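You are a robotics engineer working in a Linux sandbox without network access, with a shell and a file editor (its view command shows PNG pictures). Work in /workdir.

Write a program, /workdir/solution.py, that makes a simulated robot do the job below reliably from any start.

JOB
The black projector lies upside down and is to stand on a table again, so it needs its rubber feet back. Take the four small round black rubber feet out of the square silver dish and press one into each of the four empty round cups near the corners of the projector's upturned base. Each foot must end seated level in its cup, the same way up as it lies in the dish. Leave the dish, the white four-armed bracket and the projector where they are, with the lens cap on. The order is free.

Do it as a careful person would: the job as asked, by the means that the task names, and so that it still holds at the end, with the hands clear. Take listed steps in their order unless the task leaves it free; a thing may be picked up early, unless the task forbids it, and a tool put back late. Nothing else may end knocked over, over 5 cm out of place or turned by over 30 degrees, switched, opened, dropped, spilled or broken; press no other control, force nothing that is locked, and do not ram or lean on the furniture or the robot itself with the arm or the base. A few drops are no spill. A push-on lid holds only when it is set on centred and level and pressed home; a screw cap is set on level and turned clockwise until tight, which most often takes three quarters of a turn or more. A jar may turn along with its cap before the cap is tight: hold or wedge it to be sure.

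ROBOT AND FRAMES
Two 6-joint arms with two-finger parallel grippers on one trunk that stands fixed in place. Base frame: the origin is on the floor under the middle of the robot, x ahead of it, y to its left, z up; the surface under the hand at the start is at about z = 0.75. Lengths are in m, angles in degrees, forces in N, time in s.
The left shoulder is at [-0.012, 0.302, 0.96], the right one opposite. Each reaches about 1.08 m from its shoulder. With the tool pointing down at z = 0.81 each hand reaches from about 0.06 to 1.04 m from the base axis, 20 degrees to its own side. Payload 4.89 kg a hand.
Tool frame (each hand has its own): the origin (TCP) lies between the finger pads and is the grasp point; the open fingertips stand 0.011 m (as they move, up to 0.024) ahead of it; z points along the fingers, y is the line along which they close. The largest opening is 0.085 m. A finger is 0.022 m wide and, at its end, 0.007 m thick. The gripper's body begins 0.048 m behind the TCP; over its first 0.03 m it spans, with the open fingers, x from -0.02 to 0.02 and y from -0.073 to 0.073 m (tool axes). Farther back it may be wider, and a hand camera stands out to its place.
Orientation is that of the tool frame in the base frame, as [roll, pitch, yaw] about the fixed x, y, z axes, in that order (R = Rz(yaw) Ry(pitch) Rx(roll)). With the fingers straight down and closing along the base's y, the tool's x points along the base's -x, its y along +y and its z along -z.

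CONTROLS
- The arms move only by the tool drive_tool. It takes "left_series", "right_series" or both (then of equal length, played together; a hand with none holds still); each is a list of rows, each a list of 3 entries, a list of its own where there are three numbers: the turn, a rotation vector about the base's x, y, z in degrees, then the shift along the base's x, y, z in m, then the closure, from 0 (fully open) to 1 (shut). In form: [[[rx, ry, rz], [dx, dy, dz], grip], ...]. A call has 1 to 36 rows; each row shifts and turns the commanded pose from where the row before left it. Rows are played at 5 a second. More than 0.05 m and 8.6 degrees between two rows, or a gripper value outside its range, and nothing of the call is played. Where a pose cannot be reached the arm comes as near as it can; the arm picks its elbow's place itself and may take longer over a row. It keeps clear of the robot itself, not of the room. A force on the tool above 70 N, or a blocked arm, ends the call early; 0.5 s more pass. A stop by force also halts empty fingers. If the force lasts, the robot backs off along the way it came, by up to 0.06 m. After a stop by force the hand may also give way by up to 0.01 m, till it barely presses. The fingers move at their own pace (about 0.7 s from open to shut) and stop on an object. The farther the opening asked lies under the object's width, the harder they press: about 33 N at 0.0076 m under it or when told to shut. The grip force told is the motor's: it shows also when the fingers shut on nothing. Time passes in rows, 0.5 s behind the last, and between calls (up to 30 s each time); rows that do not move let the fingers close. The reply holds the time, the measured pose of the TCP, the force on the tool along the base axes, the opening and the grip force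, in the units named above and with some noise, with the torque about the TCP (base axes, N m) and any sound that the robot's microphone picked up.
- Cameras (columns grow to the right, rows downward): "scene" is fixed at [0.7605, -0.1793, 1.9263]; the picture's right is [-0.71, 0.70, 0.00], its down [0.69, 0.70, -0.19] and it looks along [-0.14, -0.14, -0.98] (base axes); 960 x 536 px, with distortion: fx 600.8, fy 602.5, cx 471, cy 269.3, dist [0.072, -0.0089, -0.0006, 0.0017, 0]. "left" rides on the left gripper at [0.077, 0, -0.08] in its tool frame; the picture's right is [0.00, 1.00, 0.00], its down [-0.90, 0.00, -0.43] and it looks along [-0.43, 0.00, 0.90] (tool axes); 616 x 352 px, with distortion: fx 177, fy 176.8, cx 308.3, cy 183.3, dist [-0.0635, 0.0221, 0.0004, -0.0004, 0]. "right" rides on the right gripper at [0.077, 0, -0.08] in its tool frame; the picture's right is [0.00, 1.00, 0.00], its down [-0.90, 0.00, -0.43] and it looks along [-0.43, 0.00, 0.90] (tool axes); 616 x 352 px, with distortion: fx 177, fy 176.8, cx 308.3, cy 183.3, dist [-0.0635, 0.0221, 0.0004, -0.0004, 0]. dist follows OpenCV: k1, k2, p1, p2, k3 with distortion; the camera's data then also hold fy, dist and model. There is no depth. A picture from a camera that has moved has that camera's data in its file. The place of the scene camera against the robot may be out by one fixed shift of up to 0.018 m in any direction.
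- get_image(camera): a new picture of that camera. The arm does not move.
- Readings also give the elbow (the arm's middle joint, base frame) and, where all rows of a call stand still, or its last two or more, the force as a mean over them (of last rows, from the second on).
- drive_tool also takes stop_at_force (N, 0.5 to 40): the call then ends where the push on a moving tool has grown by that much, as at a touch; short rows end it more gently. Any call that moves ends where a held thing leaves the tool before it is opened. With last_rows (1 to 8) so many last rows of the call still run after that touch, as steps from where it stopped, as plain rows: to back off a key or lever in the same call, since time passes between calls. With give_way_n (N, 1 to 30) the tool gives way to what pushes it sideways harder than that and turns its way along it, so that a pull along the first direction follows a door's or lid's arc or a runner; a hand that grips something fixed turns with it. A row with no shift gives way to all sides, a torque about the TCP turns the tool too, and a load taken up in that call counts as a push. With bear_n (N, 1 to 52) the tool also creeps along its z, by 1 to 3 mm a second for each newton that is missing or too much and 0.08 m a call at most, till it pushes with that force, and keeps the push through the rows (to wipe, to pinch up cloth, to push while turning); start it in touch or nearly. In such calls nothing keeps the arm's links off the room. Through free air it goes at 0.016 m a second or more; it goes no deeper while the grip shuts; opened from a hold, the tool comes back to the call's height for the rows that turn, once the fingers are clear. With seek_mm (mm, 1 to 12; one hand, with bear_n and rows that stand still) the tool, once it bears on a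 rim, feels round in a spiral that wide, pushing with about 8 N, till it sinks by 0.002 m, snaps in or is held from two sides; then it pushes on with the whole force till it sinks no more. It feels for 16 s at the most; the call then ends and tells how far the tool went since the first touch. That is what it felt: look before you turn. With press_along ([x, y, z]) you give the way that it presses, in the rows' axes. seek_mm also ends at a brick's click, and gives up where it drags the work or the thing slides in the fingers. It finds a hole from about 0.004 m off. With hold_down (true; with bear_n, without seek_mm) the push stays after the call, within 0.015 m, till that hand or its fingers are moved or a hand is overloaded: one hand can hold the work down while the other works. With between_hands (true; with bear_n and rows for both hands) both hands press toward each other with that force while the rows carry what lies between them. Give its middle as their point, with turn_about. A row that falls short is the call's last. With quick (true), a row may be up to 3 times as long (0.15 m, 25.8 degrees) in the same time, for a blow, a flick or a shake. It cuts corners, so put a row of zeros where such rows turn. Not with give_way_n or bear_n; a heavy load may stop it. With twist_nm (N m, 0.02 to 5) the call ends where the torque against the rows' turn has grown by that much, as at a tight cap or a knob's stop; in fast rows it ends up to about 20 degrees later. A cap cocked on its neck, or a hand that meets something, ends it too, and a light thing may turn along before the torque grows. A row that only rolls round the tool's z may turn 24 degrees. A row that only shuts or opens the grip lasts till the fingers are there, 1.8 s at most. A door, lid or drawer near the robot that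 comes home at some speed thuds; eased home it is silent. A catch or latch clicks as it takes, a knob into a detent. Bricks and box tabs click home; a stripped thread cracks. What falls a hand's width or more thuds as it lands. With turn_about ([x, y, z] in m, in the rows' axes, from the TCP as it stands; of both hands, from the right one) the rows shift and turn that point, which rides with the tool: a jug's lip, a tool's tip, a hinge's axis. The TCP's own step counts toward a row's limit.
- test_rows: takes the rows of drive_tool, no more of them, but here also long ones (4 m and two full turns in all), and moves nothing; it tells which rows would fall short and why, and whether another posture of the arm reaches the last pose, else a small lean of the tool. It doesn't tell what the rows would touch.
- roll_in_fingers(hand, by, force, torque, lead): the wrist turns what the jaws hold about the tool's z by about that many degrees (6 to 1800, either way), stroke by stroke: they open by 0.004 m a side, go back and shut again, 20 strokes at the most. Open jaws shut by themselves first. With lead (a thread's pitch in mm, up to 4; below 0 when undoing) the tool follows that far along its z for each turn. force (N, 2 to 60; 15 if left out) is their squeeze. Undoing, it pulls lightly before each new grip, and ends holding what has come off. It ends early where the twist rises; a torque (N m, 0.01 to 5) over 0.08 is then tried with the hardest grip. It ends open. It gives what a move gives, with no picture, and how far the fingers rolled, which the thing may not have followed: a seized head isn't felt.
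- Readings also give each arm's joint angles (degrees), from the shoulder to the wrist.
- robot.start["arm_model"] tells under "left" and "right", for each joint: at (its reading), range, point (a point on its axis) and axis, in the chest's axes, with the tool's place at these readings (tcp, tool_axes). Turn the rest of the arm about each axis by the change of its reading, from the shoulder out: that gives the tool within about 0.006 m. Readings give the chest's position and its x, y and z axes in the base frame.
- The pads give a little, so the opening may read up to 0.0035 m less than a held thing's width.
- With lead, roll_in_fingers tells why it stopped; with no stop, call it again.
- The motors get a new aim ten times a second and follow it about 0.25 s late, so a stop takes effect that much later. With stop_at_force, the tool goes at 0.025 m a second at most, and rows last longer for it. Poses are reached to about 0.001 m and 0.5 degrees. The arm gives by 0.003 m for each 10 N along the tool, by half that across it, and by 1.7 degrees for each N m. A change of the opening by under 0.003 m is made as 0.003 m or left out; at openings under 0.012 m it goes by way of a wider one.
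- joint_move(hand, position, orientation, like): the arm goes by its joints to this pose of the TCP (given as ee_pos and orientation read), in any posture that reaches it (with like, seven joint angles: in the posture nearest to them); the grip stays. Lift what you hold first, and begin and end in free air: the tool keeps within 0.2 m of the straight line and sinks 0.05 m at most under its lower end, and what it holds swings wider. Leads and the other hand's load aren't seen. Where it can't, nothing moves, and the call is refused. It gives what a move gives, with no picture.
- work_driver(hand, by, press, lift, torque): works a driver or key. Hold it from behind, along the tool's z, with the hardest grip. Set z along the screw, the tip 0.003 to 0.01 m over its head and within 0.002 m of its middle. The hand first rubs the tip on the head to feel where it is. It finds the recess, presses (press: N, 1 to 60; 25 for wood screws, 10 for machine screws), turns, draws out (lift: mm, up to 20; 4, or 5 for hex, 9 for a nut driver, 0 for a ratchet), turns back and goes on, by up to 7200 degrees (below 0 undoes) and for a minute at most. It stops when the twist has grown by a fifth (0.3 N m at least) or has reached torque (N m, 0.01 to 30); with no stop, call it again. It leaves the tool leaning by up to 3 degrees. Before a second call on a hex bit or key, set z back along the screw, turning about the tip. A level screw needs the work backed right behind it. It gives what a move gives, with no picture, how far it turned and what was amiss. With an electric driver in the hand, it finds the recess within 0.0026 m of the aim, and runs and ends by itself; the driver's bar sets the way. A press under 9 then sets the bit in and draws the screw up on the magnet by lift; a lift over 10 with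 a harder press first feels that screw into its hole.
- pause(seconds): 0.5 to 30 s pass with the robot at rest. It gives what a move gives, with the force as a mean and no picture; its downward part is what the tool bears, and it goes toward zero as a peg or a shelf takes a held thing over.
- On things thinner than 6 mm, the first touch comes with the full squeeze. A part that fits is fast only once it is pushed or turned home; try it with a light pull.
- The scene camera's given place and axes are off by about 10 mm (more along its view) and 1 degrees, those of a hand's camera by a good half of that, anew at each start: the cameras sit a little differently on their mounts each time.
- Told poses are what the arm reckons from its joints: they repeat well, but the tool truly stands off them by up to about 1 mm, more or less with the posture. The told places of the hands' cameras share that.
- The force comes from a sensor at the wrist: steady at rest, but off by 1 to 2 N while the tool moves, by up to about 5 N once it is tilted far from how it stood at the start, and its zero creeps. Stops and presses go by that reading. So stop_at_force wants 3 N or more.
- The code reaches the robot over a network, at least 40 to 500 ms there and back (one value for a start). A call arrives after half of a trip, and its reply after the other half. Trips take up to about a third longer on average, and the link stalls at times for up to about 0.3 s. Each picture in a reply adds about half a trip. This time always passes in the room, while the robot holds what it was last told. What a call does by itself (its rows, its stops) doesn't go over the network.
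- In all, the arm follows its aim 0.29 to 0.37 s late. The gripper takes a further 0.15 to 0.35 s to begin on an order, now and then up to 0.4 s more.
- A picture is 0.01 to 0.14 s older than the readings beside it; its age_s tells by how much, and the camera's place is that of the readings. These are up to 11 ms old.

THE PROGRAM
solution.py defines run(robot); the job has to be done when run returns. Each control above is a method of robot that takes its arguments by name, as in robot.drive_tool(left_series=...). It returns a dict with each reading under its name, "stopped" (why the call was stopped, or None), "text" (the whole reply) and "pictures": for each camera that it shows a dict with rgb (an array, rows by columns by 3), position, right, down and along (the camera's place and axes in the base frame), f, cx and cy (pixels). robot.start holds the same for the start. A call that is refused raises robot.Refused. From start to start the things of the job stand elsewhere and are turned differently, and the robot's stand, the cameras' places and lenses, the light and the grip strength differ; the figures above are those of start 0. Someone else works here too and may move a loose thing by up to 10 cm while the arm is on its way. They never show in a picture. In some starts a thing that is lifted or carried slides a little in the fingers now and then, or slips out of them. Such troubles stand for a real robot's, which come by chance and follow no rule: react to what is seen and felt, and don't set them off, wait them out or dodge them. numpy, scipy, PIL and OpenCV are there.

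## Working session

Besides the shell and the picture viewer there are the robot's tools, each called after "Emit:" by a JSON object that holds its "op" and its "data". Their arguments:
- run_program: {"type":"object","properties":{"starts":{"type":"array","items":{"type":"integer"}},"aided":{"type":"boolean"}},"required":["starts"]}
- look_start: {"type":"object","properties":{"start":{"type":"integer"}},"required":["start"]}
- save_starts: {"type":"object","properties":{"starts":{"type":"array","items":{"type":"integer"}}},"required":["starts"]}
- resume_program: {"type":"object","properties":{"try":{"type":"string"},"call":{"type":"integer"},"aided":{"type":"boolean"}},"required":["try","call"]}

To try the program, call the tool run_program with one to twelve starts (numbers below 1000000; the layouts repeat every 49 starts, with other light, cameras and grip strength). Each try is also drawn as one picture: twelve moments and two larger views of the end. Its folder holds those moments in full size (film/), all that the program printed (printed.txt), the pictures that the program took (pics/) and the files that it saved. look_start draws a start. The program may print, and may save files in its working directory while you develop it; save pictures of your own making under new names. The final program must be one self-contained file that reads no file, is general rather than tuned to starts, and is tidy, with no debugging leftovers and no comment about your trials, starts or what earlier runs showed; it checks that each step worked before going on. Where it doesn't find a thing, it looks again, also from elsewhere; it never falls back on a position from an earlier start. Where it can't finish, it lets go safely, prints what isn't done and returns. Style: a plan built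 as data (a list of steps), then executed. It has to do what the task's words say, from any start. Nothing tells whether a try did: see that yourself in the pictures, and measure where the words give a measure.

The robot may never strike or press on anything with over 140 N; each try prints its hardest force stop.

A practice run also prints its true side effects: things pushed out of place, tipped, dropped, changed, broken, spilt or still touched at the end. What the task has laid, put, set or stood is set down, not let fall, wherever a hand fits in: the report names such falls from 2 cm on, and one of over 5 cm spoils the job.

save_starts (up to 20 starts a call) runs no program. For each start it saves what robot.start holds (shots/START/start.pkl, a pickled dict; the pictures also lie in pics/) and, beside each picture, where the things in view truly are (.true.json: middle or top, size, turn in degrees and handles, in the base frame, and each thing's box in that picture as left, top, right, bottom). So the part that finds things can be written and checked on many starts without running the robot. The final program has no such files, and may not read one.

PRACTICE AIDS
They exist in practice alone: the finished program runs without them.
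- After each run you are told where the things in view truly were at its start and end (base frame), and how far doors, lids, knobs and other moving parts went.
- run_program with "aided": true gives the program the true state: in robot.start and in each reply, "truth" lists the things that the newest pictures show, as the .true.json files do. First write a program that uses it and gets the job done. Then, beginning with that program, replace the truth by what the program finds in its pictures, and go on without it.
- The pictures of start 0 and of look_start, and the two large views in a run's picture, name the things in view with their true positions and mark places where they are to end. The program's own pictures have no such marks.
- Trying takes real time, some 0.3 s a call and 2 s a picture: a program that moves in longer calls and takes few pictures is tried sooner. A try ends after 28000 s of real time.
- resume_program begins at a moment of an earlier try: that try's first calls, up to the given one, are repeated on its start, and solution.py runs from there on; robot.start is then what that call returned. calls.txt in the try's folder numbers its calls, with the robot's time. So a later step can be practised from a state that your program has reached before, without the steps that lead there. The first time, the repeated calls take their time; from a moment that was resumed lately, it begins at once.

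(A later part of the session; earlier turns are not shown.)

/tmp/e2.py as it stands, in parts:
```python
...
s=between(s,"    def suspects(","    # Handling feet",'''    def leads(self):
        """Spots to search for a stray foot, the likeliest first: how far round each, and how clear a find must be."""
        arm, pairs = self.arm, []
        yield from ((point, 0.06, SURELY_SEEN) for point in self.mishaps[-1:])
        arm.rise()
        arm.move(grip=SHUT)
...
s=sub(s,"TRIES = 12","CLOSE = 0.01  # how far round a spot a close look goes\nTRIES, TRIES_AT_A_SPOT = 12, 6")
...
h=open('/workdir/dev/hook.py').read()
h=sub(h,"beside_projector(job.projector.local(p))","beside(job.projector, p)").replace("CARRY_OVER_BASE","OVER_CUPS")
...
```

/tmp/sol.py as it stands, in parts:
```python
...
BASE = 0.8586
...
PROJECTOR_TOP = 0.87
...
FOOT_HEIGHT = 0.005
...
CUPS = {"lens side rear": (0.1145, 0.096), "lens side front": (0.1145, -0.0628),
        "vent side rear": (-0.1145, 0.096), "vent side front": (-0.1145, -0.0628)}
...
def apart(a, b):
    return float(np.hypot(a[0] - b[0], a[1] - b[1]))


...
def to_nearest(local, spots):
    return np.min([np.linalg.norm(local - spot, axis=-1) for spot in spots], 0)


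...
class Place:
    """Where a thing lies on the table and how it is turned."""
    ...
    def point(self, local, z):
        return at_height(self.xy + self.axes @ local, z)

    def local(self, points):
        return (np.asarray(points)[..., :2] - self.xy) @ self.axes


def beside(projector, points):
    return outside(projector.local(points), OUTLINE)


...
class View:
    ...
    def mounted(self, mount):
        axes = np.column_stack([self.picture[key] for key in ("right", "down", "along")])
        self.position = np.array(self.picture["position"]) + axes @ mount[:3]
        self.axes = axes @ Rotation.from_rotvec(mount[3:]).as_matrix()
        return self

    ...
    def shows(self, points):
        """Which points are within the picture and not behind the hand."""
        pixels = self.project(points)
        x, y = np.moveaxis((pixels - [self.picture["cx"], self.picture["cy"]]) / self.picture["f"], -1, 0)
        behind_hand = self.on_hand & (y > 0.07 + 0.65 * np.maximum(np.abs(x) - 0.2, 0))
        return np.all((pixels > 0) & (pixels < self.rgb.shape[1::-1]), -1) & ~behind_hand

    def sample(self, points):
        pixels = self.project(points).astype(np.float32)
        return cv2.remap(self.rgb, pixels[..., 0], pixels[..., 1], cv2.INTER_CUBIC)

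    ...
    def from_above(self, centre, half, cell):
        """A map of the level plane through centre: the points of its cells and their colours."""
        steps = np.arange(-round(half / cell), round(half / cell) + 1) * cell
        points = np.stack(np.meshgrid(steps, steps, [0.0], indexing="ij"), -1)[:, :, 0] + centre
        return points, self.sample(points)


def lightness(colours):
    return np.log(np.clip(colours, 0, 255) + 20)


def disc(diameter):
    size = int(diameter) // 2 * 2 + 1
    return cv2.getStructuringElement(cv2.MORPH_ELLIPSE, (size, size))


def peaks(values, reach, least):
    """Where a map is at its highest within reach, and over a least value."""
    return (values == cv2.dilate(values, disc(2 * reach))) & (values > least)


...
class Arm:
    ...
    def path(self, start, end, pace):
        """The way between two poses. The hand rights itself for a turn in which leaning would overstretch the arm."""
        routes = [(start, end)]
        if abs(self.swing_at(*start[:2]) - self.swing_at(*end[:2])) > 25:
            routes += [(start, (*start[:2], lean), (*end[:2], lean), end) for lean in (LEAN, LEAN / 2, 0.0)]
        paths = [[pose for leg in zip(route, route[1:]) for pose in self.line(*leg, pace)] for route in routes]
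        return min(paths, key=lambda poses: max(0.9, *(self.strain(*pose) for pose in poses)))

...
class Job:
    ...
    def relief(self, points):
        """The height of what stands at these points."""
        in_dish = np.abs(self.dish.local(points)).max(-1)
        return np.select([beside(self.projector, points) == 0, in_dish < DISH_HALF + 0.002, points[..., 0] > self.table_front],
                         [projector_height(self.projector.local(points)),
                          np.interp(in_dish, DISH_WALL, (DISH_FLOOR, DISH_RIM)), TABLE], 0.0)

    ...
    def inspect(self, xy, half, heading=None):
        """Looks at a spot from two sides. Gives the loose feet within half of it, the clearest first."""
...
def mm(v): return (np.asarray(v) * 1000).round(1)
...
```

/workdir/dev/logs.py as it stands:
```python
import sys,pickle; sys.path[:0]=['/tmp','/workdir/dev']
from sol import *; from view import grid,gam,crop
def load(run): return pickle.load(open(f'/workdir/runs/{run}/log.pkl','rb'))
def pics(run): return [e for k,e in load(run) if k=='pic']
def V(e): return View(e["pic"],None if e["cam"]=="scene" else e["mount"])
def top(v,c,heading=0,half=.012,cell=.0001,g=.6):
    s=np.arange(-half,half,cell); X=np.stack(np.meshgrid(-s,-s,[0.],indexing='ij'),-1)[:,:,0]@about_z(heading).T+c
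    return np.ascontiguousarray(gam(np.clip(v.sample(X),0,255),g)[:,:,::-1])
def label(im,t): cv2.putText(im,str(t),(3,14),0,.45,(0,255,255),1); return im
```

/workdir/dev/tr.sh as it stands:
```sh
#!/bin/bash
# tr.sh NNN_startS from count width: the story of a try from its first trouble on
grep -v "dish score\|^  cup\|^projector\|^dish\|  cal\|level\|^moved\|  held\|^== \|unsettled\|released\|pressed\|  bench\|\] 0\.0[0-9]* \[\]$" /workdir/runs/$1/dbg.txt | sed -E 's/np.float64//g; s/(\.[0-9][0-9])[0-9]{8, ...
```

View /tmp/a.png

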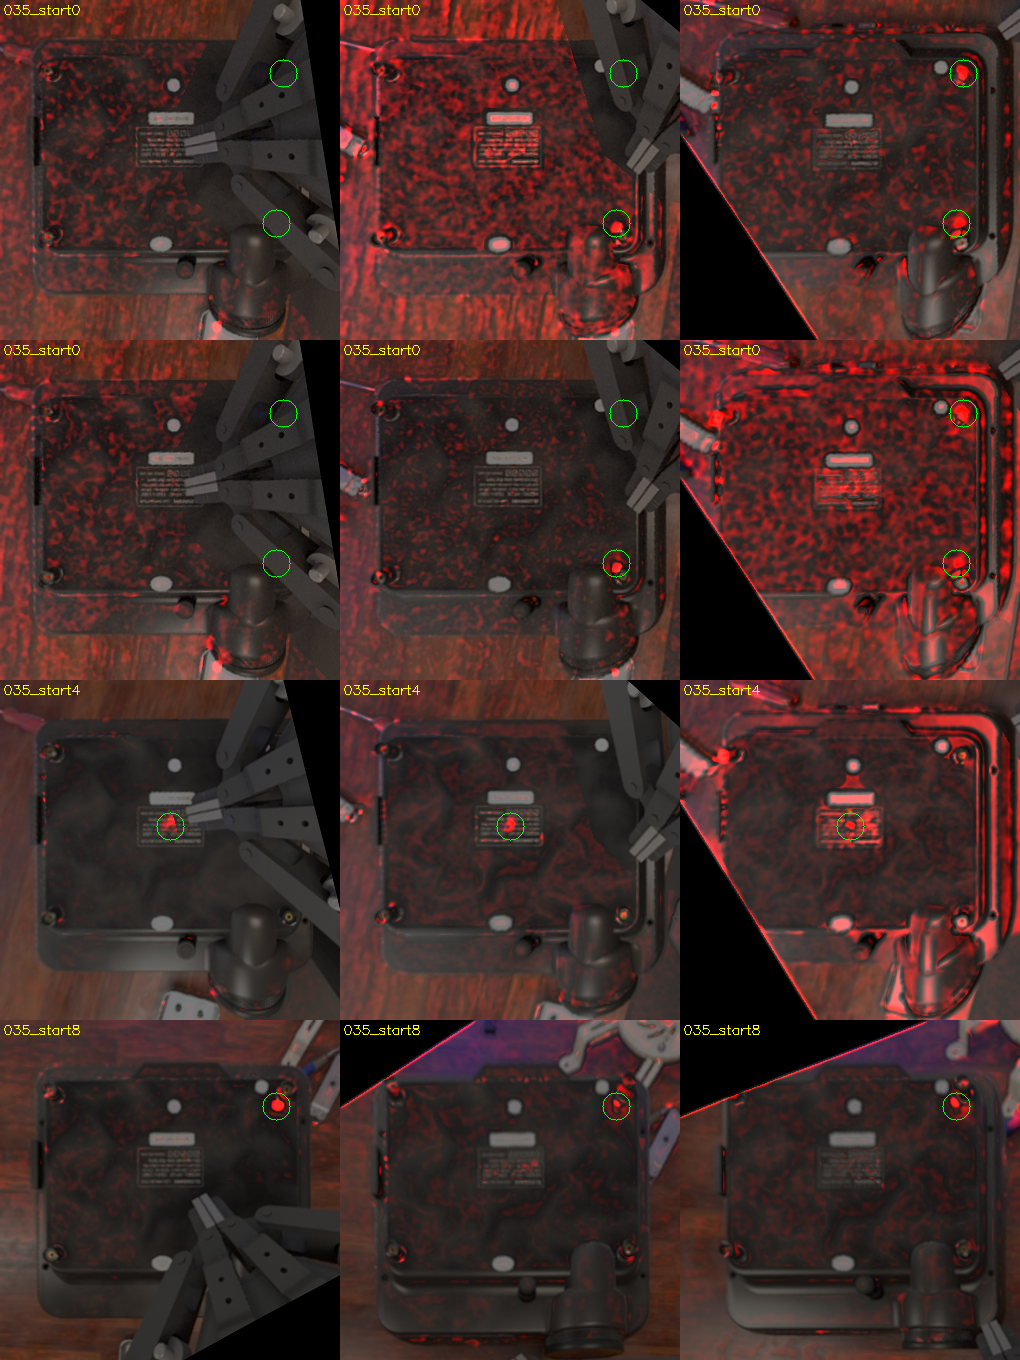

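```bash
cd /workdir; cat > /tmp/t10.py <<'E'
import sys,glob,time; sys.path[:0]=['/workdir/dev']
from logs import *
class J(Job):
    def __init__(s,S):
        s.projector=Place(S['pr']['centre'],S['pr']['yaw']); s.dish=Place(S['dish']['centre'],S['dish']['yaw']); s.table_front=s.dish.xy[0]-.065
def in_sight(view, points, relief):
    rays = (view.position - points) / (view.position - points)[..., 2:]
    return view.shows(points) & np.all([relief(points + rays * up) < points[..., 2] + up + 0.001 for up in (0.004, 0.008, 0.05, 0.09)], 0)
def prep(j,pairs,half,cell):
    points = pairs[0][0].from_above(j.projector.point((0,0),BASE), half, cell)[0]
    ground=j.relief(points); points[..., 2] = ground + FOOT_HEIGHT / 2
    out=[]
    for before, after in pairs:
        shown = in_sight(after, points, j.relief) & (ground>0) & (ground<PROJECTOR_TOP)
        old, new = (lightness(v.sample(points)) for v in (before, after))
        out.append((old,new,shown))
    return points,out
def fuse(out,cell,blur=.0018,k=.15,sig=.012,pw=.5,tol=3):
    total=count=0
    for old,new,shown in out:
        old,new=(cv2.GaussianBlur(x,(0,0),blur/cell).mean(2) for x in (old,new))
        q=np.linspace(0,100,21); new=np.interp(new,np.percentile(new[shown],q),np.percentile(old[shown],q)).astype(np.float32)
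        high,low=cv2.dilate(old,disc(tol)),cv2.erode(old,disc(tol))
        change=np.maximum(np.maximum(new-high,low-new),0)
        change=cv2.morphologyEx(change,cv2.MORPH_TOPHAT,disc(.02/cell))
        change=change/(sig+k*cv2.dilate(high-low,disc(.005/cell)))
        total=total+shown*cv2.dilate(np.sqrt(change),disc(.004/cell)); count=count+shown
    return cv2.GaussianBlur(total/np.maximum(count,1)**pw,(0,0),.002/cell)
if __name__=='__main__':
    D=[]
    for f in sorted(glob.glob('/tmp/sv_035*.pkl')):
        last=None
        for n,S in enumerate(pickle.load(open(f,'rb'))):
            j=J(S); cups=[j.projector.point(c,.868) for c in CUPS.values()]
            ft=lambda es:{tuple(t['centre']):t['tilt'] for e in es for t in e['truth'] or [] if 'rubber foot' in t['name'] and min(apart(t['centre'],c) for c in cups)>.004 and apart(t['centre'],j.dish.xy)>.06}
            T={c:t for c,t in ft(S['after']).items()}; key=(sorted(T),S['before'][0]['clock'])
            if key==last and n>3: continue
            last=key
            pairs=[(V(a).mounted(b['mount']),V(b)) for a,b in zip(S['before'],S['after'])]
            pts,out=prep(j,pairs,.25,.001)
            ok=(np.abs(j.dish.local(pts)).max(-1)>.06)&(to_nearest(j.projector.local(pts),CUPS.values())>.011)&(beside(j.projector,pts)<.06)
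            D.append((S['run'][4:],n,j,T,pts.astype(np.float32),out,ok))
    pickle.dump(D,open('/tmp/svD.pkl','wb')); print(len(D))
E
python3 /tmp/t10.py; cat > /tmp/t11.py <<'E'
import sys; sys.path[:0]=['/tmp']
from t10 import *; import t10, __main__; __main__.J=J
D=pickle.load(open('/tmp/svD.pkl','rb'))
def ev(verbose,**kw):
    tr=[];fa=[]
    for run,n,j,T,pts,out,ok in D:
        m=fuse(out,.001,**kw)*ok; pk=peaks(m,12,.3); P=pts[pk]; v=m[pk]; o=np.argsort(-v); P,v=P[o],v[o]
        hit=[(round(float(v[i]),1),int(i),round(apart(P[i],c)*1000),mm(j.projector.local(np.array(c))).round().astype(int).tolist(),t) for c,t in T.items() for i in [np.argmin([apart(p,c) for p in P])]]
        F=[(round(float(x),1),mm(j.projector.local(p)).round().astype(int).tolist()) for p,x in zip(P,v) if all(apart(p,c)>.012 for c in T)][:2]
        if verbose: print(run,n,hit,'F',F)
        tr+=[h[0] if h[2]<8 else 0 for h in hit]; fa.append(F[0][0])
    print(kw,'true',np.percentile(tr,[5,10,25,50]).round(1),'false',np.percentile(fa,[50,75,90,100]).round(1))
ev(1)
E
python3 /tmp/t11.py
```

```text
30
start0 0 [(4.1, 0, 5, [107, -53], 65)] F [(3.7, [-89, -122]), (3.4, [-128, -21])]
start0 1 [(4.5, 0, 4, [107, -53], 65)] F [(3.2, [-129, -30]), (3.1, [-126, 60])]
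start0 2 [(4.0, 0, 4, [107, -53], 65)] F [(4.0, [-130, -29]), (3.6, [-92, -117])]
start0 3 [(4.3, 0, 5, [107, -53], 65)] F [(4.1, [-129, -24]), (3.7, [-95, -106])]
start0 4 [(6.1, 0, 3, [-60, 132], 0), (4.2, 1, 4, [107, -53], 65)] F [(3.6, [-94, -60]), (3.5, [-113, -32])]
start0 5 [(4.1, 1, 5, [107, -53], 65)] F [(4.3, [-130, -21]), (3.3, [-110, -33])]
start10 0 [(3.7, 0, 8, [105, -57], 79)] F [(2.8, [130, -50]), (2.6, [34, 110])]
start10 1 [(3.7, 1, 10, [105, -57], 79), (4.2, 0, 3, [-98, -100], 8)] F [(3.7, [134, -72]), (3.7, [142, -52])]
start10 2 [(3.7, 3, 10, [105, -57], 79), (4.3, 0, 3, [-95, -101], 8)] F [(4.1, [134, -72]), (3.8, [142, -51])]
start10 3 [(3.6, 2, 9, [105, -57], 79), (4.2, 0, 3, [-95, -101], 8)] F [(3.7, [134, -72]), (3.5, [142, -52])]
start10 7 [(3.9, 3, 10, [105, -57], 80), (4.2, 0, 3, [-94, -101], 7)] F [(4.1, [134, -72]), (4.0, [142, -52])]
start10 8 [(3.6, 1, 10, [105, -57], 80)] F [(3.7, [142, -52]), (3.4, [134, -71])]
start16 0 [] F [(3.3, [-127, 8]), (3.1, [-128, 28])]
start16 1 [] F [(3.1, [-127, 5]), (3.1, [-128, 25])]
start16 2 [] F [(3.3, [-129, 22]), (2.6, [-133, 60])]
start16 3 [(5.3, 0, 4, [-17, -115], 6)] F [(4.9, [110, 120]), (3.7, [-127, 9])]
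start16 4 [(7.2, 0, 5, [-16, -56], 90)] F [(4.8, [110, 120]), (3.3, [-126, 5])]
start4 0 [(5.6, 0, 3, [1, 24], 0)] F [(3.1, [-127, 33]), (3.1, [52, 143])]
start4 1 [(5.8, 0, 4, [1, 24], 0)] F [(3.8, [-126, 42]), (2.8, [-2, 143])]
start4 2 [(5.7, 0, 4, [1, 24], 0)] F [(3.4, [-193, 155]), (3.0, [-144, -27])]
start4 3 [(5.6, 0, 4, [1, 24], 0), (3.4, 7, 5, [140, 19], 0)] F [(5.4, [-93, -127]), (4.1, [-194, 154])]
start7 0 [(6.0, 0, 1, [-48, 3], 0)] F [(3.0, [73, 18]), (2.9, [-73, -78])]
start7 1 [(4.7, 0, 5, [-71, -114], 6)] F [(3.6, [-129, 48]), (3.5, [-130, 27])]
start7 2 [(4.4, 0, 2, [-71, -114], 6)] F [(3.7, [-129, 48]), (3.3, [-94, -83])]
start7 3 [(4.5, 0, 5, [-71, -114], 6)] F [(3.1, [-93, -82]), (3.1, [-131, 52])]
start8 0 [(6.1, 0, 2, [106, 84], 0)] F [(3.7, [211, 125]), (2.9, [-130, 13])]
start8 1 [(4.4, 1, 9, [-140, 20], 0), (6.2, 0, 2, [106, 84], 0)] F [(4.0, [-129, 26]), (2.7, [-131, 129])]
start8 2 [(4.7, 1, 8, [-135, 18], 81), (6.1, 0, 2, [106, 84], 0)] F [(2.8, [-81, 132]), (2.6, [-11, 133])]
start8 3 [(7.0, 0, 4, [-133, 17], 122), (6.1, 1, 2, [106, 84], 0)] F [(2.3, [206, 130]), (2.2, [23, 24])]
start8 4 [(4.8, 1, 9, [-136, 17], 90), (6.1, 0, 2, [106, 84], 0)] F [(2.5, [-127, 57]), (2.4, [-130, 129])]
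{} true [0.  0.  3.4 4.3] false [3.7 4.  4.4 5.4]
```

```bash
cd /workdir; cat > dev/tr2.sh <<'E'
#!/bin/bash
# story without empty looks and changes
/workdir/dev/tr.sh $1 1 5000 400 | grep -v "^ change\|^ inspect.*\] 0\.0[0-9]* \[\] \|^ ledge\|^ try\|^ heights" | sed -E 's/\) ?, \(.[FE].*\)\] /)] /; s/ \[[-0-9., ]*\]$//' | cut -c1-${4:-140} | sed -n "${2:-1},+${3:-40}p"
E
chmod +x dev/tr2.sh; dev/tr.sh 035_start4 1 22 170; echo ......; dev/tr2.sh 035_start8 1 24
```

```text
TROUBLE carry test at [ 0.62 -0.3788 0.8948] [([0.619, -0.353, 0.862], 0)]
 inspect [ 0.6202 -0.3784 0.8586] 0.06 [('F', 0.55, 1, [22.7, 8.6, -0.9]), ('F', 0.54, 0, [-8.8, -34.4, -0.9]), ('F', 0.5, 0, [24.2, -24.9, -0.9])] [1.2, -25.4, -3.4]
 inspect [ 0.6417 -0.3444 0.8586] 0.01 [('F', 0.46, 1, [22.7, 10.1, -0.9])] [22.7, 8.6, -3.4]
 inspect [ 0.6102 -0.3874 0.8586] 0.01 [('F', 0.54, 0, [-9.8, -33.4, -0.9])] [-8.8, -34.4, -3.4]
 change [0.18 0.3 0.35] [ 3. 27.] [-0.7, -3.4, -1.0]
 inspect [ 0.6183 -0.3564 0.8586] 0.01 [('E', 0.51, 1, [-10.7, 12.6, -0.9])] [-0.7, -3.4, -3.4]
 way 0.11 120 128 40.0
 lies 0.5 40.0 None [-0.2588 0.9659 0. ]
 inspect [ 0.6083 -0.3404 0.8586] 0.06 [('F', 0.54, 0, [-9.2, -33.4, -0.9]), ('F', 0.5, 1, [22.3, 9.1, -0.9]), ('F', 0.44, 0, [23.8, -24.4, -0.9])] [-10.7, 12.6, -3.4]
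 inspect [ 0.6098 -0.3864 0.8586] 0.01 [('F', 0.51, 0, [-9.2, -33.4, -0.9])] [-9.2, -33.4, -3.4]
 inspect [ 0.6413 -0.3439 0.8586] 0.01 [('F', 0.44, 1, [22.8, 10.1, -0.9])] [22.3, 9.1, -3.4]
 change [0.15 0.29 0.36] [ 3. 27.] [-0.8, -3.4, -1.0]
 inspect [ 0.6182 -0.3564 0.8586] 0.01 [('E', 0.51, 1, [-11.8, 11.6, -0.9])] [-0.8, -3.4, -3.4]
 way 0.12 100 108 40.0
 lies 0.8 40.0 None [-0.2588 0.9659 0. ]
 inspect [ 0.6072 -0.3414 0.8586] 0.06 [('F', 0.5, 0, [-8.8, -33.4, -0.9]), ('F', 0.46, 1, [22.7, 9.6, -0.9]), ('F', 0.46, 0, [24.2, -23.9, -0.9])] [-11.8, 11.6, -3.4]
 inspect [ 0.6102 -0.3864 0.8586] 0.01 [('F', 0.56, 0, [-9.8, -33.9, -0.9])] [-8.8, -33.4, -3.4]
 inspect [ 0.6417 -0.3434 0.8586] 0.01 [('F', 0.46, 1, [22.7, 10.1, -0.9])] [22.7, 9.6, -3.4]
 change [1.54] [-88. -78.] [57.7, 122.8, -1.0]
 inspect [ 0.6767 -0.2302 0.8586] 0.01 [] [164.7, -162.2, 102.6]
 change [1.53] [ -90. -130.] [116.5, -147.7, 90.0]
 inspect [ 0.6645 -0.1797 0.844 ] 0.01 [] [116.5, -111.7, 88.0]
 change [1.43] [ -97. -111.] [128.3, -127.9, 92.0]
......
TROUBLE carry test at [ 0.9071 -0.2376 0.8949] [d d d ([0.931, -0.242, 0.862], 0)]
 inspect [ 0.9057 -0.2374 0.8586] 0.06 [('F', 0.77, 1, [0.2, -0.4, -0.9])]
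 inspect [ 0.9312 -0.2424 0.8586] 0.01 [('F', 0.95, 1, [-0.3, 0.1, -0.9])]
 way 1.51 280 292 58.0
TROUBLE fetch the fingers met something beside the foot at [ 0.9312 -0.2409 0.861 ] [d d d ([0.931, -0.242, 0.862], 0)]
 inspect [ 0.9309 -0.2423 0.8586] 0.06 [('F', 0.86, 1, [-0.1, 0.2, -0.9])]
 inspect [ 0.9309 -0.2418 0.8586] 0.01 [('F', 0.95, 1, [-0.1, 0.2, -0.9])]
 way 1.91 280 292 58.0
TROUBLE fetch the fingers met something beside the foot at [ 0.9317 -0.241 0.8613] [d d d ([0.931, -0.242, 0.862], 0)]
 inspect [ 0.9311 -0.2422 0.8586] 0.06 [('F', 0.91, 1, [-0.4, 0.3, -0.9])]
 inspect [ 0.9306 -0.2417 0.8586] 0.01 [('F', 0.94, 1, [0.1, 0.3, -0.9])]
 way 2.5 12 24 40.0
TROUBLE fetch the fingers met something beside the foot at [ 0.9318 -0.2418 0.8661] [d d d ([0.931, -0.242, 0.862], 0)]
 inspect [ 0.9309 -0.2418 0.8586] 0.06 [('F', 0.81, 1, [-0.1, 0.2, -0.9])]
 inspect [ 0.9309 -0.2418 0.8586] 0.01 [('F', 0.95, 1, [-0.1, 0.2, -0.9])]
 way 2.31 280 292 58.0
TROUBLE fetch the fingers met something beside the foot at [ 0.9321 -0.2411 0.8613] [d d d ([0.931, -0.242, 0.862], 0)]
 inspect [ 0.9311 -0.2422 0.8586] 0.06 [('F', 0.83, 1, [0.1, -0.2, -0.9])]
 inspect [ 0.9311 -0.2422 0.8586] 0.01 [('F', 0.93, 1, [0.1, 0.3, -0.9])]
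 way 2.67 30 42 40.0
TROUBLE fetch the fingers met something beside the foot at [ 0.9321 -0.2413 0.8668] [d d d ([0.931, -0.242, 0.862], 0)]
 inspect [ 0.9309 -0.2418 0.8586] 0.06 [('F', 0.94, 1, [-0.1, 0.2, -0.9])]
 inspect [ 0.9309 -0.2418 0.8586] 0.01 [('F', 0.94, 1, [-0.1, 0.2, -0.9])]
 way 2.76 50 62 40.0
TROUBLE fetch the fingers met something beside the foot at [ 0.9325 -0.2415 0.8642] [d d d ([0.931, -0.242, 0.862], 0)]
```

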